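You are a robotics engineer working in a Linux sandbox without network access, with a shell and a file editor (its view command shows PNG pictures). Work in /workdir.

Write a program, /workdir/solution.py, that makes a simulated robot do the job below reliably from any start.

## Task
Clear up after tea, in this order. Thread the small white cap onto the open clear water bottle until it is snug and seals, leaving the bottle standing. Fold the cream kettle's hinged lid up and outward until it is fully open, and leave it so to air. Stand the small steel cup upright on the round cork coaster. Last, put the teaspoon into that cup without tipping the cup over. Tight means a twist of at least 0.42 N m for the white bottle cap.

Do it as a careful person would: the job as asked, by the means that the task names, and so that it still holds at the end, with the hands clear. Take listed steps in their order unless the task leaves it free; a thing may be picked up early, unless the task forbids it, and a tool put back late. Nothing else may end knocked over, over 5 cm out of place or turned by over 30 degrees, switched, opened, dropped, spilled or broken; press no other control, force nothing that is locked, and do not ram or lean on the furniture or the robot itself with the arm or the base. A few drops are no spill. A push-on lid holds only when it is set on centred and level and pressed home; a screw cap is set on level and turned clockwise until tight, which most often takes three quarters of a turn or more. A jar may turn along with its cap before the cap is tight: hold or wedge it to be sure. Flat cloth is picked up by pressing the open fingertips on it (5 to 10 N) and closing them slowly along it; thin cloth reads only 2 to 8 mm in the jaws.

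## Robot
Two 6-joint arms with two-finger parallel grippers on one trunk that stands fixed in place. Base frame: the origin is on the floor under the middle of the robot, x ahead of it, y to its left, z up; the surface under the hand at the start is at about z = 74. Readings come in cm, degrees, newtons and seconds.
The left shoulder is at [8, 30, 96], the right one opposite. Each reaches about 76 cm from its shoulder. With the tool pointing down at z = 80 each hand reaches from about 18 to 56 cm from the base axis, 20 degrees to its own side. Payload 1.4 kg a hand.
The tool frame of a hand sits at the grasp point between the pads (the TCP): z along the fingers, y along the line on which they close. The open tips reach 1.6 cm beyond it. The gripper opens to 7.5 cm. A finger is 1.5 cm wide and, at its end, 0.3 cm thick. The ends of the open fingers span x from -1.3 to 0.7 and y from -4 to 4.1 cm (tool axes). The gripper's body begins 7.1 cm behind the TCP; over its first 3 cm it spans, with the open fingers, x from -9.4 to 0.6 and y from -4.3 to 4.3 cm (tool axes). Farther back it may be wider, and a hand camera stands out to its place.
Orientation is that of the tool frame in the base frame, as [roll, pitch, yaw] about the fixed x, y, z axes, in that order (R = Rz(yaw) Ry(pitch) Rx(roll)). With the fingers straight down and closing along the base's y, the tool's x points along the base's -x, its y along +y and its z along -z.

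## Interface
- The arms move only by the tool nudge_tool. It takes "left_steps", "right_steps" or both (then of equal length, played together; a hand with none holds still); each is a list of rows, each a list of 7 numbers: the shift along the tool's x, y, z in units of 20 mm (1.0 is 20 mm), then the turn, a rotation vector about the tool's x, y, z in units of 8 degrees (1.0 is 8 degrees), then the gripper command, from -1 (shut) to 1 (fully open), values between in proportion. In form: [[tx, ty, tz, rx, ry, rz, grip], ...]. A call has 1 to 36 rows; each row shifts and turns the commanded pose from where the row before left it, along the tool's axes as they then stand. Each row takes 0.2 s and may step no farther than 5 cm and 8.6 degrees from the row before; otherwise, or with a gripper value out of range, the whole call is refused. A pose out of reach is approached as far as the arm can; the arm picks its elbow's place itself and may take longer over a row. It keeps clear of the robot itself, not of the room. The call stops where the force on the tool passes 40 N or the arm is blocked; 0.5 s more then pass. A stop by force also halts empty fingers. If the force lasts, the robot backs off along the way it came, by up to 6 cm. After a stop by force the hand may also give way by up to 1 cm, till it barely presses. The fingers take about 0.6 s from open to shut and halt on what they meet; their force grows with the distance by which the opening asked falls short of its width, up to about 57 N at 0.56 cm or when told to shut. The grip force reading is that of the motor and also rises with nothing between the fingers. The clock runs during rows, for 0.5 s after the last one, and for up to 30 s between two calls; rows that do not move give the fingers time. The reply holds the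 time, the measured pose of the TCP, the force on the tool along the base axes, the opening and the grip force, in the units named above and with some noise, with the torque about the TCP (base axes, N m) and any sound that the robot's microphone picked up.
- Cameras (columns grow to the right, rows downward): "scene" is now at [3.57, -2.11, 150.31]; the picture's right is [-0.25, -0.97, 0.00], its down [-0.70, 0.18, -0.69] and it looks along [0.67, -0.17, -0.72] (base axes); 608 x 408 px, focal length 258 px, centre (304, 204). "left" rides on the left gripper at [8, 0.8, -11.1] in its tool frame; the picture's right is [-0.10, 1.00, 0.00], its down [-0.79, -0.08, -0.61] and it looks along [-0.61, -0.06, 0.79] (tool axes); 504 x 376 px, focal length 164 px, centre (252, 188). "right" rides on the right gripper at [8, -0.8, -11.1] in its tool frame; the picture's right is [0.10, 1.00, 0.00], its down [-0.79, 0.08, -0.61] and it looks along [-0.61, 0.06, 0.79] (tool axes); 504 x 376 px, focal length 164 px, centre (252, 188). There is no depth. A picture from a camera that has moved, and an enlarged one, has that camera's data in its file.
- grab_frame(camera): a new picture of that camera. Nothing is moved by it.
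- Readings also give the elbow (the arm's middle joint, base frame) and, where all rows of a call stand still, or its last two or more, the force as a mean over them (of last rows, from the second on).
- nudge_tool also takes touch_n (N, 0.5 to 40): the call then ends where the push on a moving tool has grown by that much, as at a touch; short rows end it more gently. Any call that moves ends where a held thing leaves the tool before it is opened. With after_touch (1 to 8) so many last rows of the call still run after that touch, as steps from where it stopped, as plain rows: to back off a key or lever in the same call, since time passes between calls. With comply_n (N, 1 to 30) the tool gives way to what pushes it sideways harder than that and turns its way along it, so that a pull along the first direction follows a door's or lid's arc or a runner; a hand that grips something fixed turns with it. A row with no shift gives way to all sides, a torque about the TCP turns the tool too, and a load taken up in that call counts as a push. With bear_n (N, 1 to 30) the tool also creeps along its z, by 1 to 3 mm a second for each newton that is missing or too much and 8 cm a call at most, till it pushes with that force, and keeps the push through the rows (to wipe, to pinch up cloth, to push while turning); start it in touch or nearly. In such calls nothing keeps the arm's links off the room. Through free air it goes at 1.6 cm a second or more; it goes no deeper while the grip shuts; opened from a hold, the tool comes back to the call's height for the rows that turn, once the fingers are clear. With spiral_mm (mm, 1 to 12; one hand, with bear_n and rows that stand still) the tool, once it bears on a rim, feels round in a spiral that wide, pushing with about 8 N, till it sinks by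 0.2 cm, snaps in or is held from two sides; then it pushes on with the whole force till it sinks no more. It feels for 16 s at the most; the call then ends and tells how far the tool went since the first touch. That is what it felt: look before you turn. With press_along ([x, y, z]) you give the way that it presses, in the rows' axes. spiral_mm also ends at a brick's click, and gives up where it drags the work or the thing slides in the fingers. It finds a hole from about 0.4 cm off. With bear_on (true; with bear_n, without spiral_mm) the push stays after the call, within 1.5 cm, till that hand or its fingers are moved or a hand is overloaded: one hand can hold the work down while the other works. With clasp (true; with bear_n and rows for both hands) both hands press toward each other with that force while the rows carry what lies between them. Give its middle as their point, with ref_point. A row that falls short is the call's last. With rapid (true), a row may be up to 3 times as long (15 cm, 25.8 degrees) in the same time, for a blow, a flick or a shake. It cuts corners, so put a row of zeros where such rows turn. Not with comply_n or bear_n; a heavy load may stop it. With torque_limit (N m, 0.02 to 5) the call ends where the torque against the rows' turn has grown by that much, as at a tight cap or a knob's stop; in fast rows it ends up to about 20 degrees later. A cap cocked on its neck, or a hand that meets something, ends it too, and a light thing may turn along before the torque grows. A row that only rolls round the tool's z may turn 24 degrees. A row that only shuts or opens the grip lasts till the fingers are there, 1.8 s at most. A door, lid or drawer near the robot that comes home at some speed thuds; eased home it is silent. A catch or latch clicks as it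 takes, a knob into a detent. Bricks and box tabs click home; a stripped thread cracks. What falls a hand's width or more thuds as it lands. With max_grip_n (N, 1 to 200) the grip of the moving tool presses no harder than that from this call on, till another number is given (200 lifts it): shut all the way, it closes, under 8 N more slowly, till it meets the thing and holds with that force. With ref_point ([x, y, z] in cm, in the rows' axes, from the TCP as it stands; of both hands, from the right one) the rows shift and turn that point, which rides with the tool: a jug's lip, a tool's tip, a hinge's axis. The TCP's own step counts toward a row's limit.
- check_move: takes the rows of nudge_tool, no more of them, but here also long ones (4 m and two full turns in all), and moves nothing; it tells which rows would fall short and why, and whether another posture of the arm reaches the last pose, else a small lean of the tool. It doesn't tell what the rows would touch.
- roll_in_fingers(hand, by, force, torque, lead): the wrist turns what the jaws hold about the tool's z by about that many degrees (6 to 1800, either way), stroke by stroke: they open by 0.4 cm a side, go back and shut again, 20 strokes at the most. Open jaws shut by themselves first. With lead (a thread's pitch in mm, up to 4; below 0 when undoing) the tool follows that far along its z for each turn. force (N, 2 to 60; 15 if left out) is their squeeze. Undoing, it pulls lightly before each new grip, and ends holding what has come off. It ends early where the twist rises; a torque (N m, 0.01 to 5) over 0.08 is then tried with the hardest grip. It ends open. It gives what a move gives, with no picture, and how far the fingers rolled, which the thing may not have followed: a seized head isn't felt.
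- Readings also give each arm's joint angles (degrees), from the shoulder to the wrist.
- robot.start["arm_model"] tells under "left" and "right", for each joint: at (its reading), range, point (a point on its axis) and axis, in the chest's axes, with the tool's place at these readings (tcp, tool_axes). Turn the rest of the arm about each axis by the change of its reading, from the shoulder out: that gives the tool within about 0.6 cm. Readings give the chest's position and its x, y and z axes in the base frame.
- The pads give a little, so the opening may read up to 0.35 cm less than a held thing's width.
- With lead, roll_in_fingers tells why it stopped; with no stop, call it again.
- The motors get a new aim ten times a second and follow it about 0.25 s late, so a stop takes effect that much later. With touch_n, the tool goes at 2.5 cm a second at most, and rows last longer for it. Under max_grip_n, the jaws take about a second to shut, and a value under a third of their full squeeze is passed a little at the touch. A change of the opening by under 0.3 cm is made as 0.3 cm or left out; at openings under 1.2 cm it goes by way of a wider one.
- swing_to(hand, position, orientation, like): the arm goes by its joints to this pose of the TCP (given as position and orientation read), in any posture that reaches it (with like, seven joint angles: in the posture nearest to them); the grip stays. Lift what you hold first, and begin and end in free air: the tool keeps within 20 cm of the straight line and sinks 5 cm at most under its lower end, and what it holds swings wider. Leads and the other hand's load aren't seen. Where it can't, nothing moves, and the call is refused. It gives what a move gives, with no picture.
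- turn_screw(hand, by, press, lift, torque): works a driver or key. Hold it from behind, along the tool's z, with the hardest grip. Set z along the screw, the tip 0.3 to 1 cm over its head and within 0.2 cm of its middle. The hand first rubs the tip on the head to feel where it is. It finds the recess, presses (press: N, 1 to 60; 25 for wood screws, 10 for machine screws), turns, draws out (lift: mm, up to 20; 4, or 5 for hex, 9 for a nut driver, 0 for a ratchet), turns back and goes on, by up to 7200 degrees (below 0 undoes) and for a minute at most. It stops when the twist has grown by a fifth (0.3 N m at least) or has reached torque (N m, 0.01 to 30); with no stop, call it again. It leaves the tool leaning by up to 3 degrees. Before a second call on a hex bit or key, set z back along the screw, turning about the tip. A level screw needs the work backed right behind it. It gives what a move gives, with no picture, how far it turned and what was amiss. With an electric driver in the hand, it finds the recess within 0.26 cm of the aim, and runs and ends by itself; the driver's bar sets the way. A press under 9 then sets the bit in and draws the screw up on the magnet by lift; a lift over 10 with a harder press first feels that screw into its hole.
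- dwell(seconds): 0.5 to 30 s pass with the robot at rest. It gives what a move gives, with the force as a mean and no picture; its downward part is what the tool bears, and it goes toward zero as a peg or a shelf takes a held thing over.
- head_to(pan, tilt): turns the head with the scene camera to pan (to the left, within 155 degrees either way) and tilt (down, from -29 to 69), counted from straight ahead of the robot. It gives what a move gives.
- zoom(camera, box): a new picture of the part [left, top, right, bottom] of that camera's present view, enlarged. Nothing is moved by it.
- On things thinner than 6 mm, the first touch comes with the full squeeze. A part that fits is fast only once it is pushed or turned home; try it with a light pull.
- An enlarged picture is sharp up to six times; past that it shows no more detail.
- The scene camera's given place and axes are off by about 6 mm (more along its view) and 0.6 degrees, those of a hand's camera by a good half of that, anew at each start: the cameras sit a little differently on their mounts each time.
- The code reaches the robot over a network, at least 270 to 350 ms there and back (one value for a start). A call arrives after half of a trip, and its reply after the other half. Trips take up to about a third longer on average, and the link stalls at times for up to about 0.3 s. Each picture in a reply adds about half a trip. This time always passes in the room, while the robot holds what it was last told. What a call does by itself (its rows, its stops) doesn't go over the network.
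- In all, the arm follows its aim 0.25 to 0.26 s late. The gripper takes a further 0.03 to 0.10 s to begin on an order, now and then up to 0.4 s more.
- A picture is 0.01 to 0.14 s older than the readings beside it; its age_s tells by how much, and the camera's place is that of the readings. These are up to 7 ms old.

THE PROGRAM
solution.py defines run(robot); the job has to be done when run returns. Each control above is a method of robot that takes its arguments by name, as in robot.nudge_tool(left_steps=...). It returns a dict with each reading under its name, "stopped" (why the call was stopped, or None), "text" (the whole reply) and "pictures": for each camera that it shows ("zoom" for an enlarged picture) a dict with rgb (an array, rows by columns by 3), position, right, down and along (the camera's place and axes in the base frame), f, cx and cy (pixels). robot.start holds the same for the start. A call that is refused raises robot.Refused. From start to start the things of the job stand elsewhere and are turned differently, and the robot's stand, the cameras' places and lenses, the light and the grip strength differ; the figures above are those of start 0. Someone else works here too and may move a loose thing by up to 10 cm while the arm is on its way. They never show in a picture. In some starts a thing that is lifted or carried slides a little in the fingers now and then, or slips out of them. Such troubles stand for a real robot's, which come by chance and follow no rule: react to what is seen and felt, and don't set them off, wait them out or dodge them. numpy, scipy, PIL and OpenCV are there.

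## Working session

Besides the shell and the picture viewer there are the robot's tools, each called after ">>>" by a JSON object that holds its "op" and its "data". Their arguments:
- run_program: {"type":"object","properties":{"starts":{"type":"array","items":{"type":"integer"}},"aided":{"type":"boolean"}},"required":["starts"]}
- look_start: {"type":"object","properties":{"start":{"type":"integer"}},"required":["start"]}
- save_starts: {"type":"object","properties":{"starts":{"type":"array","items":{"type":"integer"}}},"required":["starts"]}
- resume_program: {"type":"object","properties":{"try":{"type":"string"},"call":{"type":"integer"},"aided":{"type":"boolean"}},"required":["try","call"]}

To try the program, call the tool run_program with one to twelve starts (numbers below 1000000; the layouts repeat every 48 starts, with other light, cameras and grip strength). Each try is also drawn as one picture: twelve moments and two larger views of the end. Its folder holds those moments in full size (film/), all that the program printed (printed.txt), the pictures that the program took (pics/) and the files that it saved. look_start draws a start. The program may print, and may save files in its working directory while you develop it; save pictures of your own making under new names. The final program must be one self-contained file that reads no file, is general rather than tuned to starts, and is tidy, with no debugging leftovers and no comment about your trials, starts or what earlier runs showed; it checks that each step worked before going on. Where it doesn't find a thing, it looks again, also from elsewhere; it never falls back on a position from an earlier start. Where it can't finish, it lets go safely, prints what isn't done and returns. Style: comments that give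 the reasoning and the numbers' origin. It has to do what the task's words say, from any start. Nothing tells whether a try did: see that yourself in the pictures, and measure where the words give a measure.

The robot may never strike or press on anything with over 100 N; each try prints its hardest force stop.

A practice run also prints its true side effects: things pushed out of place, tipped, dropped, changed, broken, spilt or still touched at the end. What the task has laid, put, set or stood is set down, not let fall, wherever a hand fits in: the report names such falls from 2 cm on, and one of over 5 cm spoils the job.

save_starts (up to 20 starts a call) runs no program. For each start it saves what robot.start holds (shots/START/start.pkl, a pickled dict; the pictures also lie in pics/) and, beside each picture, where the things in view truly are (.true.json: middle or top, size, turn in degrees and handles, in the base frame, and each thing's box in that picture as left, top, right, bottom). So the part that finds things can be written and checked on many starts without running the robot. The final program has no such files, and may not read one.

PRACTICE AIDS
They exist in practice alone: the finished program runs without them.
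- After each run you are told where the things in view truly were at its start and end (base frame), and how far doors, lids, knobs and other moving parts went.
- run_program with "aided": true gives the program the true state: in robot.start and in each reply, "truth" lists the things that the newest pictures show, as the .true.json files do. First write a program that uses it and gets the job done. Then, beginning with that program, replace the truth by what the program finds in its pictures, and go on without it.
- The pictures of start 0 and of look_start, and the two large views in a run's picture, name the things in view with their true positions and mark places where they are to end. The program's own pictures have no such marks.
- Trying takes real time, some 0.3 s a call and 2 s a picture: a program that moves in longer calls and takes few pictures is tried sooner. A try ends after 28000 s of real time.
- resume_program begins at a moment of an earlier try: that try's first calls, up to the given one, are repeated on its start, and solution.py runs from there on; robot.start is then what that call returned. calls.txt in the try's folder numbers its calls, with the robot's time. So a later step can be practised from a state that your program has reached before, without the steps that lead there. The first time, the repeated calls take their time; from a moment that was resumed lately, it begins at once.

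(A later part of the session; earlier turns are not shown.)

```bash
cd /workdir && cat dev/src/85_run.py && cat dev/src/68_carry.py
```

```text
# ---------------------------------------------------------------------------- the job

Step = namedtuple("Step", "name do holds")
STEPS = (Step("screw the cap onto the bottle", cap_bottle, is_capped),
         Step("open the kettle's lid", open_kettle, is_open),
         Step("stand the cup on the coaster", stand_cup, is_on_coaster),
         Step("put the spoon into the cup", put_spoon, is_in_cup))
ROUNDS = 16  # one for each step, one for the last check, and the rest for setbacks


def get_bearings(rig):
    """Calibrates and finds all things, as they are in the way of the steps that don't need them."""
    rig.calibrate()
    for name in SHAPES:
        with suppress(Setback):
            rig.locate(name)


def recover(rig):
    """Lets what may have fallen come to rest, and sees what has changed before the arms move."""
    rig.call("dwell", seconds=1.0)
    rig.survey()


def give_up(rig):
    """Clears the hands. A load that can't be put back is lowered till it meets something."""
    with suppress(Setback):
        clear_hands(rig)
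    for arm in rig.arms.values():
        with suppress(Setback):
            if arm.load:
                arm.slide(arm.pose.shifted((TABLE - arm.pose.p[2]) * UP), step=0.5, touch_n=10)
            if arm.engaged:
                arm.withdraw(min(arm.gap + 2.4, OPEN))


def run(robot):
    """In each round the hands are cleared, the steps are checked in order, and the first that doesn't hold is done."""
    rig = Rig(robot)
    to_do, troubled = STEPS, False
    for rounds_left in reversed(range(ROUNDS)):
        try:
            if not rig.things:
                get_bearings(rig)
            elif troubled:
                recover(rig)
            troubled = False
            clear_hands(rig)
            rig.survey()
            to_do = list(STEPS)
            while to_do and to_do[0].holds(rig):
                to_do.pop(0)
            if not to_do:
                print("All is done.")
                return
            if rounds_left:
                log("STEP", to_do[0].name)
                to_do[0].do(rig)
        except Setback as setback:
            print(f"Setback: {setback}.")
            log("SETBACK", setback)
            troubled = True
    give_up(rig)
    print(f"Not done: {'; '.join(step.name for step in to_do)}.")


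# ---------------------------------------------------------------------------- taking and carrying

TIP = np.array([-0.3, 0.0, 1.1])  # the middle of the pads' last centimetre, in tool axes


def best_of(margin, cost, what, least=0.3):
    """The candidate with the best trade of margin (up to 2 cm) against cost."""
    score = np.where(margin > least, np.minimum(margin, 2.0) - cost, -np.inf)
    if not np.isfinite(score.max()):
        raise Setback(f"there is no safe way to {what}")
    return score.argmax()


def pinch(point, heading, lean, bank=0.0):
    """The pose whose fingers straddle `point` and reach down to its height, no lower."""
    angle = np.radians(lean)
    above = 0.5 * np.cos(angle) + 1.0 * np.abs(np.sin(angle))  # from TIP to the ends' lowest corner
    return placing(TIP, point + np.asarray(above)[..., None] * UP, aim(heading, lean, bank))


def look_again(rig, name, cameras, **how):
    """The move, as a pose, that a thing has made since it was last seen, by the first camera that shows it.

    If it is missed, or has moved by more than a nudge, that calls for a new plan.
    """
    before, has_left = rig.things[name], False
    for camera in cameras:
        if camera != "scene":
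            rig.sight(rig.arms[camera])
        now = rig.look(name, camera, **how)
        log("again", name, camera, before.p, now.p, now.fit, now.shown, tr(NAMES[name]))
        has_left = has_left or now.is_gone
        if now.is_there:
            rig.things[name], has_left = now, before.pose.distance(now.pose, per_degree=0.15) > 1.5
            break
    if has_left:
        rig.spot(name, cameras[0])
        raise Setback(f"the {name} isn't where it was")
    return rig.things[name].pose @ before.pose.inverse()


def take(rig, arm, name, grip, gap, widths, squeeze):
    """Picks a thing up from above, watching it on the way down. Held, it keeps the jaws between `widths`."""
    arm.jaws(gap)
    arm.travel(grip.shifted(6 * UP))
    grip = look_again(rig, name, [arm.hand, "scene"]) @ grip
    arm.reach(grip.shifted(2.6 * UP), within=0.2)  # the fingertips are just above even the cup's rim
    grip = look_again(rig, name, [arm.hand, "scene"]) @ grip
    arm.engaged = True
    arm.reach(grip, step=0.6)
    arm.jaws(0, squeeze)
    if not widths[0] < arm.gap < widths[1]:
        raise Setback(f"the {name} isn't between the fingers")
    home = rig.things.pop(name).pose
    arm.load = Load(name, arm.pose.inverse() @ home, home, arm.gap)
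    arm.load.held.p[1] = (grip.inverse() @ home).p[1]  # wherever the hand has got to, the jaws centre what they shut on
    arm.slide(arm.pose.shifted(3 * UP), step=0.8)
    see_load(rig, arm)


def see_load(rig, arm):
    """Sees how the load has slid or swung between the pads, and notes that."""
    load, tool = arm.load, arm.pose
    pose = tool @ load.held
    x, y, z = tool.R.T
    swing = np.r_[np.radians(np.cross(y, pose.p - tool.at(TIP))), y]
    swing *= load.shape is not CAP  # its outline hardly shows a swing, and the neck will level it
    ways = np.array([0.5 * np.r_[x, 0, 0, 0], 0.15 * np.r_[y, 0, 0, 0], 0.5 * np.r_[z, 0, 0, 0], 5 * swing])
    view = rig.close_up(arm.hand, Thing(load.shape, pose).points(), 2.0)
    fits = [Thing(load.shape, pose.shifted(-drop * UP)).fitted(view, ways, 0.6, any_edge=True) for drop in (0, 0.8)]
    now = fits[1] if fits[1].fit > fits[0].fit + 0.1 else fits[0]
    log("in hand", load.name, arm.gap, [round(f.fit, 2) for f in fits], now.shown, load.held.error_to(tool.inverse() @ now.pose), now.p, tr(NAMES[load.name]))
    if now.fit > 0.75:
        load.held = tool.inverse() @ now.pose


def set_down(rig, arm, place):
    """Lowers the load from just above a place till it stands there, and lets go."""
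    load = arm.load
    end = place @ load.held.inverse()
    arm.reach(end.shifted(1.0 * UP))
    arm.slide(end.shifted(-0.4 * UP), step=0.3)  # the soft joints make some 4 N of the 4 mm
    arm.withdraw(min(arm.gap + 2.4, OPEN))
    rig.things[load.name] = Thing(load.shape, place)


def put_back(rig, arm):
    """Sets the load down where it was taken or, if something has come to stand there, near by."""
    load = arm.load
    dx, dy = grid(range(-12, 13, 2), range(-12, 13, 2))
    places = Pose(load.home.p * [1, 1, 0] + np.column_stack([dx, dy, 0 * dx + TABLE]), about(2, 0 * dx) @ load.home.R)
    posts = [post for thing in rig.things.values() for post in thing.posts()]
    free = np.min([gap_to_posts(places.at([x, 0, 0]), posts) - radius for x, radius, _ in load.shape.posts], 0)
    above = (places @ load.held.inverse()).shifted(3 * UP)
    k = best_of(np.minimum(free, arm.margin(above)), 0.3 * np.hypot(dx, dy), f"put the {load.name} back")
    arm.travel(above[k])
    see_load(rig, arm)
    set_down(rig, arm, places[k])


def clear_hands(rig):
    """Puts back what a hand carries, lets go of what it holds, and parks both arms."""
    for arm in rig.arms.values():
        if arm.load:
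            put_back(rig, arm)
        if arm.engaged:
            arm.withdraw(min(arm.gap + 2.4, OPEN))
    for arm in rig.arms.values():
        arm.park()
```

```bash
cd /workdir && ls runs/056_start40 runs/067_start136 && grep -n -i -E "cup|spoon|coaster|SETBACK" runs/056_start40/log.txt | cut -c1-260 | tail -50; cat runs/067_start136/printed.txt; cat dev/sum.sh
```

```text
runs/056_start40:
calls.txt
film
film.png
log.txt
pics
printed.txt
rec.pkl
solution.py

runs/067_start136:
calls.txt
film
film.png
pics
printed.txt
solution.py
23:found coaster scene [44.97 -6.57 74.  ] 1.0 1.0 coaster:[44.1, -6.8, 74.3] y-121.0 t0
24:found cup scene [ 54.86 -36.67  74.  ] 1.0 1.0 steel cup:[53.6, -36.6, 76.6] y-75.0 t0
25:found spoon scene [35.14 -9.86 74.  ] 0.9 1.0 teaspoon:[34.4, -10.0, 74.7] y-90.0 t0
29:spot coaster scene [44.97 -6.57 74.  ] 1.0 1.0 coaster:[44.1, -6.8, 74.3] y-121.0 t0
30:spot cup scene [ 54.86 -36.67  74.  ] 1.0 1.0 steel cup:[53.6, -36.6, 76.6] y-75.0 t0
31:spot spoon scene [35.14 -9.86 74.  ] 0.91 1.0 teaspoon:[34.4, -10.0, 74.7] y-90.0 t0
174:spot coaster scene [44.97 -6.57 74.  ] 0.99 1.0 coaster:[44.1, -6.8, 74.3] y-121.0 t0
175:spot cup scene [ 54.86 -36.67  74.  ] 1.0 1.0 steel cup:[53.6, -36.6, 76.6] y-75.0 t0
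176:spot spoon scene [35.14 -9.86 74.  ] 0.91 1.0 teaspoon:[34.4, -10.0, 74.7] y-90.0 t0
239:spot coaster scene [44.97 -6.57 74.  ] 1.0 1.0 coaster:[44.1, -6.8, 74.3] y-121.0 t0
240:spot cup scene [ 54.86 -36.67  74.  ] 1.0 1.0 steel cup:[53.6, -36.6, 76.6] y-75.0 t0
241:spot spoon scene [35.14 -9.86 74.  ] 0.91 1.0 teaspoon:[34.4, -10.0, 74.7] y-90.0 t0
243:STEP stand the cup on the coaster
244:cup plan right 30.0 0.0 1.0 15.0 2.85
248:again cup right [ 54.86 -36.67  74.  ] [ 54.66 -36.71  74.  ] 0.82 0.85 steel cup:[53.6, -36.6, 76.6] y-75.0 t0
251:again cup right [ 54.66 -36.71  74.  ] [ 54.78 -36.63  74.  ] 0.99 0.79 steel cup:[53.6, -36.6, 76.6] y-75.0 t0
257:in hand cup 0.5 [np.float64(1.0), np.float64(1.0)] 0.56 [-0.68  0.18  0.4   0.   -2.22 -0.  ] [ 55.19 -36.31  76.14] steel cup:[53.5, -36.2, 79.1] y-72.0 t2
259:again coaster right [44.97 -6.57 74.  ] [44.91 -6.66 74.  ] 1.0 0.53 coaster:[44.1, -6.8, 74.3] y-121.0 t0
260:in hand cup 0.48 [np.float64(0.94), np.float64(0.96)] 0.57 [ 0.25  0.01  0.03  0.    1.39 -0.  ] [44.97 -6.7  77.69] steel cup:[43.6, -6.9, 80.7] y-58.0 t6
267:spot cup right [44.22 -6.64 74.6 ] 1.0 0.89 steel cup:[43.3, -6.8, 77.2] y-58.0 t0
272:spot coaster scene [44.95 -6.58 74.  ] 1.0 0.67 coaster:[44.1, -6.8, 74.3] y-121.0 t0
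273:spot spoon scene [35.14 -9.86 74.  ] 0.93 1.0 teaspoon:[34.4, -10.0, 74.7] y-90.0 t0
274:spot cup scene [44.25 -6.59 74.6 ] 0.97 1.0 steel cup:[43.3, -6.8, 77.2] y-58.0 t0
276:STEP put the spoon into the cup
277:spoon plan right 180.0 0.0 -105.0 0.55
280:again spoon right [35.14 -9.86 74.  ] [35.27 -9.95 74.  ] 0.94 1.0 teaspoon:[34.4, -10.0, 74.7] y-90.0 t0
284:again spoon right [35.27 -9.95 74.  ] [35.22 -9.99 74.  ] 0.98 1.0 teaspoon:[34.4, -10.0, 74.7] y-90.0 t0
289:SETBACK the spoon isn't between the fingers
292:spot coaster scene [44.95 -6.58 74.  ] 0.0 0.0 coaster:[44.1, -6.8, 74.3] y-121.0 t0
293:spot spoon scene [35.24 -9.89 74.  ] 0.99 0.54 teaspoon:[34.4, -10.0, 74.7] y-90.0 t5
294:spot cup scene [44.25 -6.59 74.6 ] 0.0 0.0 steel cup:[43.3, -6.8, 77.2] y-58.0 t0
301:spot coaster scene [44.95 -6.57 74.  ] 1.0 0.67 coaster:[44.1, -6.8, 74.3] y-121.0 t0
302:spot spoon scene [35.13 -9.88 74.  ] 0.98 1.0 teaspoon:[34.4, -10.0, 74.7] y-90.0 t5
303:spot cup scene [44.25 -6.59 74.6 ] 0.97 1.0 steel cup:[43.3, -6.8, 77.2] y-58.0 t0
305:STEP put the spoon into the cup
306:spoon plan right 180.0 0.0 -105.0 0.47
309:again spoon right [35.13 -9.88 74.  ] [ 35.18 -10.01  74.  ] 0.98 1.0 teaspoon:[34.4, -10.0, 74.7] y-90.0 t5
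312:again spoon right [ 35.18 -10.01  74.  ] [ 35.18 -10.02  74.  ] 0.98 1.0 teaspoon:[34.4, -10.0, 74.7] y-90.0 t5
316:in hand spoon 0.67 [np.float64(0.95), np.float64(0.97)] 0.67 [-0.05  0.06  0.14  0.   -2.05  0.  ] [ 34.83 -10.14  76.76] teaspoon:[34.0, -10.2, 77.6] y-90.0 t1
318:again cup right [44.25 -6.59 74.6 ] [44.18 -6.56 74.6 ] 1.0 0.25 steel cup:[43.3, -6.8, 77.2] y-58.0 t0
319:again cup scene [44.25 -6.59 74.6 ] [44.23 -6.6  74.6 ] 0.98 0.71 steel cup:[43.3, -6.8, 77.2] y-58.0 t0
320:in hand spoon 0.67 [np.float64(0.92), np.float64(0.88)] 0.67 [ 0.03 -0.03  0.21 -0.   -1.55 -0.  ] [45.78 -1.17 86.24] teaspoon:[44.8, -1.9, 86.8] y-105.0 t42
330:spot coaster scene [44.95 -6.6  74.  ] 1.0 0.53 coaster:[44.1, -6.8, 74.3] y-121.0 t0
331:spot cup scene [44.24 -6.6  74.6 ] 0.99 0.84 steel cup:[43.3, -6.8, 77.2] y-58.0 t0
332:spot spoon scene [44.32 -6.57 74.6 ] 0.98 0.88 teaspoon:[44.2, -4.0, 79.4] y-107.0 t40
334:handle -103.73 0.94 1.0 teaspoon:[44.2, -4.0, 79.4] y-107.0 t40
Setback: the spoon isn't between the fingers.
All is done.
#!/bin/bash
# sum.sh RUNPREFIX : one compact block per start
for d in /workdir/runs/$1*; do f=$d/log.txt; echo "== $(basename $d)"
grep -h "^hold\|^cap \|^hand sees\|^seat" $f | sed 's/water bottle:.*//' | tr '\n' '|' | tr -s ' '; echo
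grep -h "^stroke" $f | awk '{printf "%s/%s ", $3*-$2, $4}'; grep -h "^tug" $f | tail -1 | cut -c1-30 | tr '\n' ' '; grep -h "^lid" $f | awk '{printf "L%s/%s ", $2, $3}'; echo
grep -h "^SETBACK\|plan " $f | tr '\n' '|' | cut -c1-700; echo
done
```

```bash
cd /workdir && cat dev/src/20_arm.py && cat dev/src/50_hand.py
```

```text
# ---------------------------------------------------------------------------- arm model

# Link lengths and joint ranges as in robot.start["arm_model"]. The joints used here are heading,
# shoulder, elbow, wrist pitch, wrist yaw (0 is straight) and roll.
ARM_BASE = {hand: np.array([6.0, 30.0 * side, 96.0]) for hand, side in SIDE.items()}
SHOULDER, UPPER_ARM, WRIST = 2.0, 26.4, 7.4
FOREARM = np.array([-6.0, 0.0, 24.5])
HAND = np.array([4.4, 0.0, 16.6])
ELBOW_STRAIGHT = np.degrees(np.arctan2(-FOREARM[0], FOREARM[2]))
JOINT_LOW = np.array([-140, -88, ELBOW_STRAIGHT + 8, -88, -88, -118])  # a straight arm is slow to come to rest
JOINT_HIGH = np.array([140, 118, 175, 88, 88, 118])
OPEN = 7.5
HARDEST = 200  # N: as a limit of the grip, this lifts it


def links(hand, q):
    """Shoulder, elbow, wrist pitch point, wrist yaw frame and tool frame at the joint angles q."""
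    q = np.asarray(q, float)
    plane = about(2, q[..., 0])
    shoulder = ARM_BASE[hand] + SHOULDER * plane[..., 0]
    elbow = shoulder + UPPER_ARM * (plane @ about(1, q[..., 1]))[..., 2]
    wrist = elbow + plane @ about(1, q[..., 1] + q[..., 2]) @ FOREARM
    R = plane @ about(1, q[..., 1] + q[..., 2] + q[..., 3])
    yaw = Pose(wrist + WRIST * R[..., 2], R)
    R = R @ about(0, q[..., 4]) @ about(2, q[..., 5])
    return shoulder, elbow, wrist, yaw, Pose(yaw.p + R @ HAND, R)


def forward(hand, q):
    return links(hand, q)[-1]


def inverse(hand, tool):
    """Joint angles (elbow up) for tool poses. Out of reach, the elbow angle leaves its range."""
    centre = tool.p - tool.R @ HAND - ARM_BASE[hand]
    heading = bearing(centre)
    M = about(2, -heading) @ tool.R
    pitch = np.arctan2(M[..., 0, 2], M[..., 2, 2]) % (2 * np.pi)
    out = np.hypot(centre[..., 0], centre[..., 1]) - SHOULDER - WRIST * np.sin(pitch)
    up = centre[..., 2] - WRIST * np.cos(pitch)
    fore = np.linalg.norm(FOREARM)
    cosine = (out ** 2 + up ** 2 - UPPER_ARM ** 2 - fore ** 2) / (2 * UPPER_ARM * fore)
    bend = np.sign(1 - cosine) * np.arccos(np.clip(1 - np.abs(1 - cosine), -1, 1))
    shoulder = np.degrees(np.arctan2(out, up) - np.arctan2(fore * np.sin(bend), UPPER_ARM + fore * np.cos(bend)))
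    elbow = np.degrees(bend) + ELBOW_STRAIGHT
    return np.stack([heading, shoulder, elbow, np.degrees(pitch) - shoulder - elbow,
                     -np.degrees(np.arcsin(np.clip(M[..., 1, 2], -1, 1))),
                     np.degrees(np.arctan2(M[..., 1, 0], M[..., 1, 1]))], -1)


def slack(q):
    """Degrees left to the nearest end of a joint's range."""
    return np.minimum(q - JOINT_LOW, JOINT_HIGH - q).min(-1)


# The hand as balls (x, y, z, radius in tool axes), from the given outline and from side views.
# A finger's y counts outward from its pad.
FINGER_BALLS = np.array([[-0.3, 0.2, 0.9, 0.7], [-0.5, 0.5, -0.6, 1.0], [-1.2, 0.9, -2.4, 1.5],
                         [-2.3, 1.4, -4.8, 2.2], [-1.6, 1.6, -7.8, 2.2], [-6.4, 1.2, -8.4, 2.4]])
FINGER_COUNT = 8  # the first so many of an arm's balls are the fingers proper
PALM_BALLS = np.array([[-2.2, 0, -9.0, 3.0], [-6.6, 0, -9.0, 3.0], [-4.4, 0, -12.5, 3.3], [-4.4, 0, -16.6, 3.5],
                       [1.0, 0, -12.5, 1.3], [3.5, 0, -12.3, 1.3], [6.0, 0, -12.1, 1.3], [8.6, 0, -11.9, 2.1]])


def arm_balls(hand, q, gap, load=None):
    """Middles and radii of balls that cover an arm; `load` adds balls that ride with the tool."""
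    shoulder, elbow, wrist, yaw, tool = links(hand, q)
    finger = FINGER_BALLS + [0, gap / 2, 0, 0]
    fingers = np.stack([finger, finger * [1, -1, 1, 1]], 1).reshape(-1, 4)
    riding = np.vstack([fingers, PALM_BALLS] + ([] if load is None else [load]))
    along = [wrist + (elbow - wrist) * t for t in (0, 0.2, 0.4, 0.6, 0.8, 1)]
    along += [elbow + (shoulder - elbow) * t for t in (0.25, 0.5, 0.75)]
    along += [yaw.at([-6.3, 0, 0]), yaw.at([-5.5, 0, -4.0])]  # the wrist yaw motor
    along += [wrist - 18.5 * (about(2, q[..., 0]) @ about(1, q[..., 1] + q[..., 2]))[..., 2]]  # the forearm's crook
    radii = [4.3, 4, 4, 4, 4.5, 5.5, 4.5, 4.5, 4.5, 4.0, 3.5, 5.5]
    middles = tool.p[..., None, :] + riding[:, :3] @ np.swapaxes(tool.R, -1, -2)
    return np.concatenate([middles, np.stack(along, -2)], -2), np.r_[riding[:, 3], radii]


def gap_to_posts(points, posts):
    """Distance from each point to the nearest of some upright cylinders (x, y, radius, top)."""
    x, y, radius, top = np.transpose(posts)
    aside = np.hypot(points[..., :1] - x, points[..., 1:2] - y) - radius
    above = points[..., 2:] - top
    return (np.hypot(np.maximum(aside, 0), np.maximum(above, 0)) + np.minimum(np.maximum(aside, above), 0)).min(-1)


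def gap_to_trunk(points):
    """Distance from each point to the beam that carries the arms; check_move shows where that ends."""
    beyond = points[..., [0, 2]] - [16.0, 87.5]
    return np.linalg.norm(np.maximum(beyond, 0), axis=-1) + np.minimum(beyond.max(-1), 0)


def gap_to_balls(points, middles, radii):
    """Distance from each point to an arm, less 1 cm: the robot refuses to come very near itself."""
    return (cdist(points.reshape(-1, 3), middles) - radii).min(-1).reshape(points.shape[:-1]) - 1.0


# ---------------------------------------------------------------------------- one arm

class Setback(Exception):
    """An attempt didn't work; the step looks again and starts over."""


# What parts an arm from its readings: six joint offsets, the shift and tilt of its base, the wrist's
# sag at a level hand, and the shift and turn of its camera. The spreads follow the robot's data.
ERROR_USUAL = np.r_[np.zeros(11), 0.5, np.zeros(6)]
ERROR_SPREAD = np.array([1, 1, 1, 3, 3, 3, 0.8, 0.8, 0.2, 0.8, 0.8, 0.15, 0.3, 0.3, 0.3, 0.35, 0.35, 0.35])
# Measured on the joints: the lag (degrees) at which each begins to move, and its stiffness (N m a degree).
FRICTION = np.array([0.2, 0.6, 0.42, 0.38, 0.27, 0.27])
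STIFFNESS = np.array([1.4, 1.4, 1.4, 0.18, 0.18, 0.18])


class Load:
    """A thing in the fingers: its pose in the tool's frame, where it was taken, and how wide it is there."""

    def __init__(self, name, held, home, width):
        self.name, self.held, self.home, self.width = name, held, home, width
        self.shape = SHAPES[name]

    def balls(self):
        return np.array([[*self.held.at([x, 0, height / 2]), radius] for x, radius, height in self.shape.posts])

    def upright(self, place, heading):
        """The tool's pose, with this heading, that has the thing stand at `place`."""
        tool = self.held.inverse()
        return Pose(place, about(2, heading - heading_of(tool.R))) @ tool


class Arm:
    """Moves one arm in true coordinates, that is, with its calibrated errors taken out."""

    def __init__(self, rig, hand):
        self.rig, self.hand = rig, hand
        self.errors = ERROR_USUAL.copy()
        self.mount = self.read.inverse() @ View(rig.readings["pictures"][hand]).given
        self.sightings = []  # joint angles, rays and table points of each registered picture
        self.command, self.grip = self.read, 1.0
        self.engaged = False  # the fingers are on or round something
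        self.load = None
        self.random = np.random.default_rng(0)

    @property
    def read(self):
        angles = self.rig.readings[self.hand + "_orientation"]
        return Pose(self.rig.readings[self.hand + "_position"],
                    Rotation.from_euler("xyz", angles, degrees=True).as_matrix())

    @property
    def q(self):
        return inverse(self.hand, self.read)

    @property
    def pose(self):
        return self.true_pose(self.q)

    @property
    def gap(self):
        return self.rig.readings[self.hand + "_finger_gap"]

    @property
    def torque(self):
        return self.rig.readings[self.hand + "_ft_torque"]

    def base(self, errors):
        R = turned([errors[9], errors[10], 0])
        return Pose(ARM_BASE[self.hand] + errors[6:9] - R @ ARM_BASE[self.hand], R)

    @staticmethod
    def offsets(q, errors):
        sag = errors[11] * np.sin(np.radians(q[..., 1:4].sum(-1, keepdims=True)))
        return errors[:6] + sag * np.eye(6)[3]

    def true_pose(self, q, errors=None):
        errors = self.errors if errors is None else errors
        return self.base(errors) @ forward(self.hand, q + self.offsets(q, errors))

    def camera(self, q, errors=None):
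        errors = self.errors if errors is None else errors
        return self.true_pose(q, errors) @ self.mount.corrected(errors[12:])

    def joints(self, pose):
        """The joint readings at which the tool truly has this pose."""
        q = inverse(self.hand, self.base(self.errors).inverse() @ pose)
        return q - self.offsets(q, self.errors)

    def slack(self, q):
        """Room to the ends of the joints' ranges, for the motors and for the links alike."""
        return np.minimum(slack(q), slack(q + self.offsets(q, self.errors)))

    def balls(self, q=None, gap=None):
        q = self.q if q is None else q
        middles, radii = arm_balls(self.hand, q + self.offsets(q, self.errors), self.gap if gap is None else gap,
                                   self.load and self.load.balls())
        return self.base(self.errors).at(middles), radii

    def room(self, q, gap=None, but=(), touch=(), other_arm=None):
        """Clearance of the arm at joint angles q from the table, the robot itself and the known things.

        Things named in `but` don't count; those in `touch`, and the "table", don't count for the fingers.
        """
        middles, radii = self.balls(q, gap)
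        is_finger = np.arange(len(radii)) < FINGER_COUNT
        gaps = {name: gap_to_posts(middles, thing.posts())
                for name, thing in self.rig.things.items() if name not in but}
        gaps["table"], gaps["trunk"] = middles[..., 2] - TABLE, gap_to_trunk(middles)
        gaps["arm"] = gap_to_balls(middles, *(other_arm or self.rig.arms[OTHER[self.hand]].balls()))
        return np.min([gap - radii + 3.0 * is_finger * (name in touch) for name, gap in gaps.items()], 0).min(-1)

    def margin(self, poses, **how):
        """How safe true poses are, in cm of room; past 2 degrees left in a joint, 2 more count as 1 cm."""
        q = self.joints(poses)
        return np.minimum(self.room(q, **how), self.slack(q) / 2 - 1)

    def stretch(self, *poses):
        """The cost, like 0 to 2 cm of margin, of a nearly straight arm, which has no reach left for corrections."""
        return 2 * ramp(np.min([self.joints(pose)[..., 2] for pose in poses], 0) - ELBOW_STRAIGHT, 35, 0)

    def follow(self, way, push=None, **options):
        """Takes the joints through the readings `way`, a row each; returns why it was stopped, or None.

        Each joint's command runs ahead of it by its friction, and by what it takes to `push`.
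        """
        last, commands = self.q, []
        lead = np.clip(inverse(self.hand, self.command) - last, -FRICTION, FRICTION)
        for q in way:
            lead, last = np.clip(lead + 8 * (q - last), -FRICTION, FRICTION), q
            commands.append(forward(self.hand, q + lead + (0 if push is None else self.give(q, push))))
        return self.send(commands, **options)

    def send(self, commands, **options):
        """Plays commanded poses as rows; returns why it was stopped, or None."""
        longer = 3 if options.get("rapid") else 1
        path = between_poses([self.command] + commands, 4.7 * longer, 8.2 * longer)
        for first in range(0, len(path) - 1, 36):
            part = path[first:first + 37]
            rows = [[*(a.R.T @ (b.p - a.p) / 2).tolist(), *(turn_of(a.R.T @ b.R) / 8).tolist(), self.grip]
                    for a, b in zip(part, part[1:])]
            reply = self.rig.call("nudge_tool", **{self.hand + "_steps": rows}, **options)
            stopped, self.command = reply["stopped"], part[-1]
            if stopped or "out of reach" in reply["text"]:
                for arm in self.rig.arms.values() if stopped else [self]:  # a stop cuts both arms' commands short
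                    arm.rest()
            self.feel_load(stopped)
            if stopped:
                return stopped
        return None

    def rest(self):
        """Makes the command known again, as rows only add to it: a swing to the present pose sets it outright."""
        now = self.rig.call("dwell", seconds=0.5)
        self.command = self.read
        with suppress(Setback):
            self.rig.call("swing_to", hand=self.hand, position=now[self.hand + "_position"],
                          orientation=now[self.hand + "_orientation"], like=now[self.hand + "_joint angles"])

    def give(self, q, push):
        """How far the joints give under a force (N) and a torque (N m) of the tool, in base axes."""
        here = forward(self.hand, q)
        slopes = np.array([here.error_to(forward(self.hand, q + 0.1 * step)) * 10 for step in np.eye(6)])
        return slopes @ (np.asarray(push) * np.repeat([np.degrees(0.01), 1], 3)) / STIFFNESS

    def pushing(self, q, force):
        """The command that makes the tool, held at joint angles q, push with this force."""
        return forward(self.hand, q + self.give(q, np.r_[force, 0, 0, 0]))

    def slide(self, *poses, step=1.5, turn=5.0, **options):
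        """Straight through true poses, by at most `step` cm and `turn` degrees in 0.2 s."""
        path = between_poses([self.pose, *poses], step, turn)
        return self.follow([self.joints(pose) for pose in path[1:]], **options)

    def glide(self, way):
        """Follows a way through free air. There, how the joints lag shows where the command truly lies."""
        before = way[-2] if len(way) > 1 else self.q
        if self.follow(way) or self.pose.distance(self.true_pose(way[-1])) > 2:
            self.rest()
            raise Setback(f"the {self.hand} hand was held up on its way")
        lead = inverse(self.hand, self.command) - self.q
        moving = (np.abs(way[-1] - before) > 0.3) & (np.abs(self.q - before) > 0.15)
        lead = np.where(moving, (lead + FRICTION * np.sign(way[-1] - before)) / 2, lead)
        self.command = forward(self.hand, self.q + np.clip(lead, -FRICTION - 0.2, FRICTION + 0.2))

    def reach(self, pose, within=0.15, step=1.5):
        """Straight through free air to a true pose.

        The motors scatter by about 1 mm, and in height by 2 mm, or 4 mm at a long reach; so it may take tries.
        Later ones pass with up to twice as much, since a fair try is a better end than whatever the last one brings.
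        """
        for tries in range(1, 9):
            self.glide([self.joints(on) for on in between_poses([self.pose, pose], step, 5.0)[1:]])
            miss = np.linalg.norm(self.pose.error_to(pose) * [1, 1, 0.5, 0.08, 0.08, 0.08])
            log("  reach", tries, miss / within)
            if miss < within * (1 + (tries - 1) / 7):
                return
            if tries % 4 == 0:
                self.rest()  # if something holds the hand, the tries have wound up its command

    def jaws(self, gap, squeeze=None):
        """Sets the opening; with `squeeze` (N) the jaws shut and hold with that force."""
        self.grip = float(np.clip(2 * gap / OPEN - 1, -1, 1))
        options = {} if squeeze is None else {"max_grip_n": squeeze}
        self.rig.call("nudge_tool", **{self.hand + "_steps": [[0.0] * 6 + [self.grip]]}, **options)

    def let_go(self, gap):
        self.slide(self.pose)  # takes the strain out of the joints, which would else fling the thing
        self.jaws(gap)

    def withdraw(self, gap=None):
        """Opens to `gap`, if it is given, and backs off along the fingers till they are clear."""
        self.load = None
        if gap is not None:
            self.let_go(gap)
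        self.engaged = False
        self.slide(self.pose.shifted(-7 * self.pose.R[:, 2]), step=1.0)

    def feel_load(self, stopped):
        """Notices a load that has slipped out. Till it is seen again, it is taken to lie below the hand.

        A spoon that has only rolled onto its flat side still keeps the jaws 2 mm apart.
        """
        if self.load and (self.gap < max(self.load.width - 1.0, 0.1) or "left the tool" in (stopped or "")):
            load, self.load = self.load, None
            pose = self.pose @ load.held
            self.rig.things[load.name] = Thing(load.shape, Pose([*pose.p[:2], TABLE], about(2, heading_of(pose.R))))
            raise Setback(f"the {load.name} slipped out of the fingers")

    def route(self, goal):
        """Joint angles along a clear way to the joint angles `goal`, or None.

        The way is the shortest through a cloud of random postures, whose links are checked only
        as they are needed. It keeps 2.5 cm clear, less near an end that has less.
        """
        ends = np.array([self.q, goal])
        end_room, end_points = self.room(ends), self.true_pose(ends).p

        def clear(q):
            away = np.linalg.norm(self.true_pose(q).p[:, None] - end_points, axis=-1)
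            return self.room(q) >= np.minimum(2.5, (end_room - 0.25 + 0.15 * away).min(-1))

        def between(a, b):
            return np.linspace(a, b, int(np.abs(b - a).max() / 2.5) + 2)

        if clear(between(*ends)).all():
            return between(*ends)
        for spread, count in ((1.0, 300), (2.0, 900)):
            share = np.clip(self.random.uniform(-0.3, 1.3, (count, 1)), 0, 1)
            scatter = self.random.normal(0, [12, 16, 16, 16, 10, 15], (count, 6))
            cloud = ends[0] + share * (ends[1] - ends[0]) + spread * scatter * self.random.uniform(0.2, 1, (count, 1))
            tips = self.true_pose(cloud).p
            # Over the part of the table whose things are known, and not toward the robot's own trunk.
            fit = (self.slack(cloud) > 2) & (tips[:, 0] > 20) & (np.abs(tips[:, 1]) < 45) & clear(cloud)
            nodes = np.vstack([ends, cloud[fit]])
            cost = np.linalg.norm((nodes[:, None] - nodes) * [1, 1, 0.7, 0.5, 0.4, 0.25], axis=-1) ** 1.15
            checked = set()
            for _ in range(400):
                length, before = dijkstra(cost, indices=1, return_predecessors=True)
                if not np.isfinite(length[0]):
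                    break
                way = [0]
                while way[-1] != 1:
                    way.append(before[way[-1]])
                legs = list(zip(way, way[1:]))
                blocked = [leg for leg in legs if leg not in checked and not clear(between(*nodes[list(leg)])).all()]
                if not blocked:
                    return np.vstack([between(*nodes[list(leg)]) for leg in legs])
                checked.update(legs)
                for a, b in blocked:
                    cost[a, b] = cost[b, a] = 0
        return None

    def travel(self, pose, step=3.0):
        """Goes to a pose in free air, round whatever is in the way."""
        way = self.route(self.joints(pose))
        if way is None:
            raise Setback(f"no clear way for the {self.hand} hand")
        path, kept = forward(self.hand, way), [0]
        for k in range(1, len(way) - 1):
            if path[kept[-1]].distance(path[k + 1], per_degree=step / 7) > step:
                kept.append(k)
        self.glide(way[kept[1:] + [len(way) - 1]])
        if self.pose.distance(pose) > 0.4:
            self.reach(pose, within=0.4)

    def park(self):
        """Back and outward, where the arm hides nothing on the table from the head."""
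        pose = Pose([27, 38 * SIDE[self.hand], 97], aim(15 * SIDE[self.hand]))
        if self.pose.distance(pose) > 3:
            self.travel(pose)

    def grain_misses(self, errors, ground=None):
        """How far, under these errors, the registered pictures' grain lies from where it belongs."""
        cameras = self.camera(np.array([seen[0] for seen in self.sightings]), errors)
        misses = []
        for k, (_, rays, points) in enumerate(self.sightings):
            points = points if ground is None else ground(points)
            # The angle is what is measured: 1 mm at 20 cm is about what the model leaves over.
            scale = 0.005 * np.linalg.norm(points - cameras.p[k], axis=1, keepdims=True) + 0.1
            misses.append(((on_table(cameras[k], rays) - points)[:, :2] / scale).ravel())
        return misses

    def refit(self):
        """Fits the errors to all registered pictures; the newest, nearest to the work, counts most."""
        def misses(errors):
            *older, newest = self.grain_misses(errors)
            return np.concatenate(older + [2.5 * newest, (errors - ERROR_USUAL) / ERROR_SPREAD])

        self.errors = least_squares(misses, self.errors, x_scale=ERROR_SPREAD, max_nfev=6).x
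```

```bash
cd /workdir && for d in runs/0[4-6]*; do if [ -f $d/printed.txt ]; then s=$(grep -h "Setback" $d/printed.txt | tr '\n' ' ' | sed 's/Setback: //g'); if [ -n "$s" ]; then echo "$(basename $d): $s"; fi; fi; done | cut -c1-220; ls -d runs/0[4-6]* | wc -l
```

```text
040_start24: the spoon isn't where it was. the spoon slipped out of the fingers. the cup isn't where it was. the cup isn't where it was. the cup isn't where it was. the cup isn't where it was. the cup isn't where it was.
040_start26: the spoon slipped out of the fingers. the spoon slipped out of the fingers. the spoon slipped out of the fingers. 
044_start24: experiment: cup set off-centre. 
045_start31: the spoon slipped out of the fingers. 
046_start15: the knob slipped from the fingers. 
046_start16: the right hand was held up on its way. the spoon slipped out of the fingers. 
048_start66: the cap isn't where it was. 
049_start114: the left hand was held up on its way. 
051_start145: the spoon slipped out of the fingers. 
051_start157: the spoon isn't where it was. 
052_start165: the kettle's lid doesn't give. 
052_start210: the left hand was held up on its way. 
053_start198: the spoon isn't where it was. 
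053_start213: the spoon isn't where it was. the spoon isn't to be seen. the spoon isn't to be seen. 
053_start223: the cup isn't where it was. 
055_start36: the cap isn't on the neck. the cap isn't to be seen. 
055_start39: the spoon isn't where it was. 
055_start40: the spoon isn't between the fingers. 
055_start41: the spoon slipped out of the fingers. 
056_start36: the cap isn't on the neck. the cap isn't to be seen. 
056_start40: the spoon isn't between the fingers. 
067_start133: the spoon isn't where it was. 
067_start135: the cup isn't where it was. the spoon slipped out of the fingers. 
067_start136: the spoon isn't between the fingers. 
067_start137: the spoon isn't where it was. 
99
```

```bash
cd /workdir && sed -n 240,320p runs/056_start40/log.txt | cut -c1-220; grep -n "" runs/067_start136/calls.txt | tail -90 | cut -c1-170
```

```text
spot cup scene [ 54.86 -36.67  74.  ] 1.0 1.0 steel cup:[53.6, -36.6, 76.6] y-75.0 t0
spot spoon scene [35.14 -9.86 74.  ] 0.91 1.0 teaspoon:[34.4, -10.0, 74.7] y-90.0 t0
lid 82.0 0.88 kettle:[64.5, -10.0, 83.8] y0.0 t0 kettle lid:[66.6, -10.0, 99.6] yNone tNone
STEP stand the cup on the coaster
cup plan right 30.0 0.0 1.0 15.0 2.85
  #245 376.4 r n=1 [ 26.72 -37.88  97.04] F [-0.6, 0.3, -1.9] T [0.03, -0.04, -0.01] g 3.0 0.1  
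  #246 379.8 r n=13 [ 52.57 -33.89  84.88] F [-10.7, -0.5, 0.0] T [0.04, 0.02, 0.0] g 3.0 0.1  
  #247 380.8 r n=1 [ 51.98 -33.86  84.45] F [-5.0, 0.1, 1.0] T [0.07, 0.04, 0.04] g 3.0 0.0  
again cup right [ 54.86 -36.67  74.  ] [ 54.66 -36.71  74.  ] 0.82 0.85 steel cup:[53.6, -36.6, 76.6] y-75.0 t0
  #250 383.1 r n=2 [ 51.96 -34.11  80.86] F [9.6, 0.2, -0.2] T [0.01, 0.05, 0.08] g 3.0 0.1  
  #251 384.1 r n=1 [ 51.98 -33.93  81.03] F [-1.2, -0.5, -0.7] T [0.05, -0.03, 0.06] g 3.0 0.1  
again cup right [ 54.66 -36.71  74.  ] [ 54.78 -36.63  74.  ] 0.99 0.79 steel cup:[53.6, -36.6, 76.6] y-75.0 t0
  #254 386.9 r n=5 [ 52.32 -33.88  78.89] F [3.5, -0.2, 0.9] T [-0.01, 0.06, 0.03] g 3.0 0.0  
  #255 387.9 r n=1 [ 52.18 -34.09  78.64] F [3.6, 0.1, 1.9] T [0.02, 0.08, 0.03] g 3.0 0.0  
  #256 389.1 r n=1 [ 52.2  -33.89  78.78] F [-12.3, -0.7, 2.3] T [0.05, -0.1, -0.06] g 3.0 0.0  
  #257 392.0 r n=1 [ 52.28 -34.04  78.89] F [-4.8, -0.1, 1.3] T [-0.08, -0.16, -0.02] g 0.5 27.1 {'max_grip_n': 25} 
  #258 393.6 r n=4 [ 52.11 -33.99  81.46] F [-0.1, -1.0, -3.2] T [-0.05, -0.02, 0.01] g 0.5 26.6  
in hand cup 0.5 [np.float64(1.0), np.float64(1.0)] 0.56 [-0.68  0.18  0.4   0.   -2.22 -0.  ] [ 55.19 -36.31  76.14] steel cup:[53.5, -36.2, 79.1] y-72.0 t2
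  #260 399.0 r n=19 [41.67 -4.96 83.  ] F [-2.2, -3.4, 0.1] T [-0.04, 0.03, 0.03] g 0.48 25.3  
again coaster right [44.97 -6.57 74.  ] [44.91 -6.66 74.  ] 1.0 0.53 coaster:[44.1, -6.8, 74.3] y-121.0 t0
in hand cup 0.48 [np.float64(0.94), np.float64(0.96)] 0.57 [ 0.25  0.01  0.03  0.    1.39 -0.  ] [44.97 -6.7  77.69] steel cup:[43.6, -6.9, 80.7] y-58.0 t6
  #264 401.6 r n=2 [41.38 -4.92 80.52] F [6.6, 5.4, -1.2] T [-0.02, 0.06, -0.02] g 0.48 25.8  
  #265 402.6 r n=1 [41.46 -5.13 80.91] F [5.9, 5.0, -1.7] T [-0.03, 0.06, 0.01] g 0.48 25.3  
  #266 404.4 r n=5 [41.5  -4.84 79.77] F [0.4, 0.6, 1.5] T [0.0, 0.07, 0.06] g 0.48 25.9  
  #267 405.6 r n=1 [41.6  -4.75 79.67] F [5.7, 4.5, -0.7] T [-0.02, 0.07, -0.03] g 0.48 26.0  
  #268 406.8 r n=1 [41.57 -4.74 79.61] F [0.7, 0.4, 0.1] T [0.05, 0.02, -0.03] g 2.86 0.0  
  #269 408.9 r n=7 [41.11 -4.39 86.61] F [1.5, 0.3, -2.9] T [0.02, 0.02, 0.08] g 2.86 0.1  
spot cup right [44.22 -6.64 74.6 ] 1.0 0.89 steel cup:[43.3, -6.8, 77.2] y-58.0 t0
  #272 415.0 r n=21 [ 27.41 -38.14  96.97] F [5.4, -0.4, 2.8] T [-0.1, -0.04, -0.07] g 2.86 0.1  
  #273 416.0 r n=1 [ 26.9  -38.12  96.89] F [-2.9, 1.0, -2.2] T [-0.06, -0.03, -0.11] g 2.86 0.1  
spot kettle scene [62.37 -9.74 74.  ] 0.89 1.0 kettle:[64.5, -10.0, 83.8] y0.0 t0
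spot bottle scene [38.18 12.08 74.  ] 1.0 1.0 water bottle:[37.5, 11.7, 82.9] y167.0 t0
spot coaster scene [44.95 -6.58 74.  ] 1.0 0.67 coaster:[44.1, -6.8, 74.3] y-121.0 t0
spot spoon scene [35.14 -9.86 74.  ] 0.93 1.0 teaspoon:[34.4, -10.0, 74.7] y-90.0 t0
spot cup scene [44.25 -6.59 74.6 ] 0.97 1.0 steel cup:[43.3, -6.8, 77.2] y-58.0 t0
lid 82.0 0.88 kettle:[64.5, -10.0, 83.8] y0.0 t0 kettle lid:[66.6, -10.0, 99.6] yNone tNone
STEP put the spoon into the cup
spoon plan right 180.0 0.0 -105.0 0.55
  #280 420.0 r n=1 [ 26.91 -38.1   96.89] F [-1.4, 0.8, -1.0] T [-0.02, -0.04, -0.04] g 2.86 0.1  
  #281 425.8 r n=25 [35.   -6.66 81.78] F [-4.4, -4.0, 0.6] T [0.0, 0.03, -0.03] g 2.86 0.0  
again spoon right [35.14 -9.86 74.  ] [35.27 -9.95 74.  ] 0.94 1.0 teaspoon:[34.4, -10.0, 74.7] y-90.0 t0
  #284 428.2 r n=3 [34.99 -7.05 78.4 ] F [0.2, 1.7, 1.0] T [-0.01, 0.05, -0.09] g 2.86 0.1  
  #285 429.2 r n=1 [34.96 -7.17 78.17] F [-3.4, -1.7, 0.9] T [0.05, 0.03, -0.06] g 2.86 0.1  
  #286 430.2 r n=1 [35.22 -6.93 78.14] F [0.3, 1.0, -1.8] T [-0.02, 0.03, -0.02] g 2.86 0.1  
again spoon right [35.27 -9.95 74.  ] [35.22 -9.99 74.  ] 0.98 1.0 teaspoon:[34.4, -10.0, 74.7] y-90.0 t0
  #289 433.0 r n=5 [34.88 -7.13 75.48] F [-1.2, -1.8, 3.0] T [-0.03, 0.02, 0.05] g 2.86 0.0  
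  #290 434.0 r n=1 [34.95 -7.16 75.57] F [0.1, 0.3, -1.7] T [0.02, -0.01, -0.01] g 2.86 0.0  
  #291 435.1 r n=1 [35.13 -7.13 75.66] F [-0.2, -0.4, -2.2] T [0.05, -0.02, -0.01] g 2.86 0.1  
  #292 437.2 r n=1 [35.34 -6.93 76.02] F [-0.1, 0.0, -0.1] T [0.03, 0.0, -0.02] g 0.0 40.8 {'max_grip_n': 25} 
SETBACK the spoon isn't between the fingers
spot kettle scene [62.79 -9.76 74.  ] 0.96 0.63 kettle:[64.5, -10.0, 83.8] y0.0 t0
spot bottle scene [38.17 12.08 74.  ] 1.0 1.0 water bottle:[37.5, 11.7, 82.9] y167.0 t0
spot coaster scene [44.95 -6.58 74.  ] 0.0 0.0 coaster:[44.1, -6.8, 74.3] y-121.0 t0
spot spoon scene [35.24 -9.89 74.  ] 0.99 0.54 teaspoon:[34.4, -10.0, 74.7] y-90.0 t5
spot cup scene [44.25 -6.59 74.6 ] 0.0 0.0 steel cup:[43.3, -6.8, 77.2] y-58.0 t0
  #299 442.4 r n=1 [35.36 -6.93 76.04] F [1.4, 0.7, -0.6] T [0.04, -0.05, 0.0] g 0.0 41.1  
  #300 443.6 r n=1 [35.39 -6.92 75.97] F [2.1, 3.8, -0.9] T [-0.01, 0.0, -0.03] g 2.41 0.0  
  #301 445.8 r n=7 [35.24 -7.11 82.97] F [-0.6, -0.2, -1.9] T [0.07, -0.04, 0.02] g 2.41 0.1  
  #302 451.6 r n=25 [ 26.82 -38.14  97.04] F [3.6, -0.6, 1.5] T [0.0, -0.02, 0.06] g 2.41 0.0  
spot kettle scene [62.37 -9.74 74.  ] 0.89 1.0 kettle:[64.5, -10.0, 83.8] y0.0 t0
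spot bottle scene [38.18 12.08 74.  ] 1.0 1.0 water bottle:[37.5, 11.7, 82.9] y167.0 t0
spot coaster scene [44.95 -6.57 74.  ] 1.0 0.67 coaster:[44.1, -6.8, 74.3] y-121.0 t0
spot spoon scene [35.13 -9.88 74.  ] 0.98 1.0 teaspoon:[34.4, -10.0, 74.7] y-90.0 t5
spot cup scene [44.25 -6.59 74.6 ] 0.97 1.0 steel cup:[43.3, -6.8, 77.2] y-58.0 t0
lid 82.0 0.87 kettle:[64.5, -10.0, 83.8] y0.0 t0 kettle lid:[66.6, -10.0, 99.6] yNone tNone
STEP put the spoon into the cup
spoon plan right 180.0 0.0 -105.0 0.47
  #309 455.9 r n=1 [ 26.67 -38.12  97.01] F [2.0, -0.7, 1.5] T [0.01, -0.04, 0.03] g 3.0 0.0  
  #310 461.8 r n=25 [35.22 -6.87 81.69] F [-3.8, -3.2, 1.0] T [-0.05, -0.04, -0.05] g 3.0 0.1  
again spoon right [35.13 -9.88 74.  ] [ 35.18 -10.01  74.  ] 0.98 1.0 teaspoon:[34.4, -10.0, 74.7] y-90.0 t5
  #313 464.2 r n=3 [34.92 -7.24 78.17] F [0.7, -0.1, 1.8] T [0.0, 0.04, -0.04] g 3.0 0.0  
  #314 465.2 r n=1 [35.15 -7.24 78.23] F [-3.6, -2.6, 0.4] T [0.01, -0.05, -0.06] g 3.0 0.0  
again spoon right [ 35.18 -10.01  74.  ] [ 35.18 -10.02  74.  ] 0.98 1.0 teaspoon:[34.4, -10.0, 74.7] y-90.0 t5
  #317 468.0 r n=5 [35.03 -7.15 75.7 ] F [-0.8, -0.5, 1.8] T [-0.03, 0.1, 0.02] g 3.0 0.1  
  #318 470.2 r n=1 [34.99 -7.21 75.59] F [-1.1, -1.4, 0.9] T [0.07, -0.06, 0.02] g 0.67 45.8 {'max_grip_n': 25} 
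  #319 471.8 r n=4 [34.89 -7.37 78.47] F [-0.4, 0.0, -3.0] T [0.07, -0.04, 0.01] g 0.67 45.6  
in hand spoon 0.67 [np.float64(0.95), np.float64(0.97)] 0.67 [-0.05  0.06  0.14  0.   -2.05  0.  ] [ 34.83 -10.14  76.76] teaspoon:[34.0, -10.2, 77.6] y-90.0 t1
  #321 475.0 r n=9 [46.05 -0.48 89.43] F [-4.0, -1.1, 0.2] T [-0.1, -0.02, -0.02] g 0.67 45.9  
again cup right [44.25 -6.59 74.6 ] [44.18 -6.56 74.6 ] 1.0 0.25 steel cup:[43.3, -6.8, 77.2] y-58.0 t0
again cup scene [44.25 -6.59 74.6 ] [44.23 -6.6  74.6 ] 0.98 0.71 steel cup:[43.3, -6.8, 77.2] y-58.0 t0
in hand spoon 0.67 [np.float64(0.92), np.float64(0.88)] 0.67 [ 0.03 -0.03  0.21 -0.   -1.55 -0.  ] [45.78 -1.17 86.24] teaspoon:[44.8, -1.9, 86.8] y-105.0 t42
235:235 382.4 s zoom
236:236 382.9 s zoom
237:237 383.5 s zoom
238:238 384.0 s zoom
239:239 386.7 s nudge_tool
240:240 390.1 s nudge_tool
241:241 390.5 s grab_frame
242:242 391.2 s zoom
243:243 392.6 s nudge_tool
244:244 393.8 s nudge_tool
245:245 394.1 s grab_frame
246:246 394.8 s zoom
247:247 396.9 s nudge_tool
248:248 399.1 s nudge_tool
249:249 400.9 s nudge_tool
250:250 401.3 s zoom
251:251 406.5 s nudge_tool
252:252 406.9 s grab_frame
253:253 407.5 s zoom
254:254 408.0 s zoom
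255:255 409.5 s nudge_tool
256:256 410.6 s nudge_tool
257:257 412.4 s nudge_tool
258:258 413.5 s nudge_tool
259:259 414.8 s nudge_tool
260:260 417.0 s nudge_tool
261:261 417.4 s grab_frame
262:262 418.1 s zoom
263:263 423.3 s nudge_tool
264:264 423.7 s zoom
265:265 424.2 s zoom
266:266 424.8 s zoom
267:267 425.4 s zoom
268:268 425.9 s zoom
269:269 426.5 s zoom
270:270 428.0 s nudge_tool
271:271 434.1 s nudge_tool
272:272 434.5 s grab_frame
273:273 435.1 s zoom
274:274 436.8 s nudge_tool
275:275 437.2 s grab_frame
276:276 437.8 s zoom
277:277 439.9 s nudge_tool
278:278 440.9 s nudge_tool
279:279 443.2 s nudge_tool
280:280 445.1 s dwell
281:281 445.4 s zoom
282:282 446.0 s zoom
283:283 446.6 s zoom
284:284 447.1 s zoom
285:285 447.7 s zoom
286:286 448.9 s nudge_tool
287:287 450.2 s nudge_tool
288:288 452.6 s nudge_tool
289:289 458.7 s nudge_tool
290:290 459.1 s zoom
291:291 459.6 s zoom
292:292 460.1 s zoom
293:293 460.7 s zoom
294:294 461.2 s zoom
295:295 461.8 s zoom
296:296 463.5 s nudge_tool
297:297 469.6 s nudge_tool
298:298 470.0 s grab_frame
299:299 470.6 s zoom
300:300 472.3 s nudge_tool
301:301 472.6 s grab_frame
302:302 473.2 s zoom
303:303 475.3 s nudge_tool
304:304 477.4 s nudge_tool
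305:305 479.1 s nudge_tool
306:306 479.4 s zoom
307:307 482.3 s nudge_tool
308:308 482.7 s grab_frame
309:309 483.4 s zoom
310:310 483.9 s zoom
311:311 484.5 s zoom
312:312 486.6 s nudge_tool
313:313 489.2 s nudge_tool
314:314 490.3 s nudge_tool
315:315 492.0 s nudge_tool
316:316 494.4 s nudge_tool
317:317 499.1 s nudge_tool
318:318 499.5 s zoom
319:319 500.0 s zoom
320:320 500.6 s zoom
321:321 501.2 s zoom
322:322 501.7 s zoom
323:323 502.3 s zoom
324:324 502.9 s zoom
```

```bash
cd /workdir && grep -h "^found spoon" runs/0[45]*/log.txt runs/06*/log.txt 2>/dev/null | awk '{print $NF}' | sort | uniq -c; grep -h "^again spoon" runs/0[45]*/log.txt | awk '{print $NF}' | sort | uniq -c; grep -n "SPOON" dev/src/40_things.py; grep -n -A12 "^SPOON" dev/src/40_things.py | head -40; grep -n -B8 -A3 "SETBACK the spoon isn't between" runs/055_start40/log.txt | cut -c1-200
```

```text
      1 0.82
     32 1.0
     37 t0
      4 t13
      1 0.03
      1 0.87
      1 0.92
      3 0.93
      2 0.94
      2 0.95
      1 0.96
      1 0.97
     56 1.0
     56 t0
      9 t13
      2 t5
43:SPOON = Shape("other", [mirrored([-7, 0.3, 0.3], [-6.6, 0.47, 0.3], [-4, 0.42, 0.6]),
60:SHAPES = {"kettle": KETTLE_BODY, "bottle": BOTTLE, "coaster": COASTER, "cup": CUP, "spoon": SPOON, "cap": CAP}
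43:SPOON = Shape("other", [mirrored([-7, 0.3, 0.3], [-6.6, 0.47, 0.3], [-4, 0.42, 0.6]),
44-                        mirrored([-4, 0.42, 0.6], [2.4, 0.22, 1.2]), ring(1.45, 1.2, 4.65, 2.35)],
45-              [(-5.5, 1.5, 0.8), (-2.5, 1.5, 1.2), (0.5, 1.5, 1.4), (4.6, 2.4, 1.4)], inset=0.25, is_round=False)
46-# The kettle heads from its spout to its handle, which is a tube round the given (x, z). Its outline
47-# runs along its black foot, not the table. Once open, the lid stands before the handle.
48-KNOB, HINGE = np.array([-1.25, 0, 22.3]), np.array([6.25, 0, 19.9])
49-HANDLE = np.vstack([lathe((0.4, -1.1), (0.9, -0.7), (1.18, 0), (0.9, 0.7), (0.4, 1.1)) + [x, 0, z]
50-                    for x, z in ((6.5, 18.5), (9.9, 18.5), (11.7, 17.4), (12.4, 15), (12.6, 7), (11.5, 5.3), (8, 4.4))])
51-KETTLE = Shape("lid", [lathe((8.0, 1.65), (7.95, 3.0), (6.0, 20.2)), HANDLE],
52-               [(0, 8.0, 6), (0, 7.5, 13), (0, 6.7, 21), (-6.3, 2.4, 20), (KNOB[0], 1.4, 23.1), (10, 4.0, 20)],
53-               mark=[ring(6.0, 20.0), mirrored([-8.2, 0.5, 19.6], [-4.5, 3.9, 19.6]), HANDLE[HANDLE[:, 2] > 16]],
54-               is_round=False, any_edge=True)
55-OPEN_KETTLE = Shape("lid", [lathe((8.0, 1.65), (7.95, 3.0), (6.0, 19.4))], KETTLE.posts + [(6.0, 6.0, 31.5)],grep: runs/055_start40/log.txt: No such file or directory
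```

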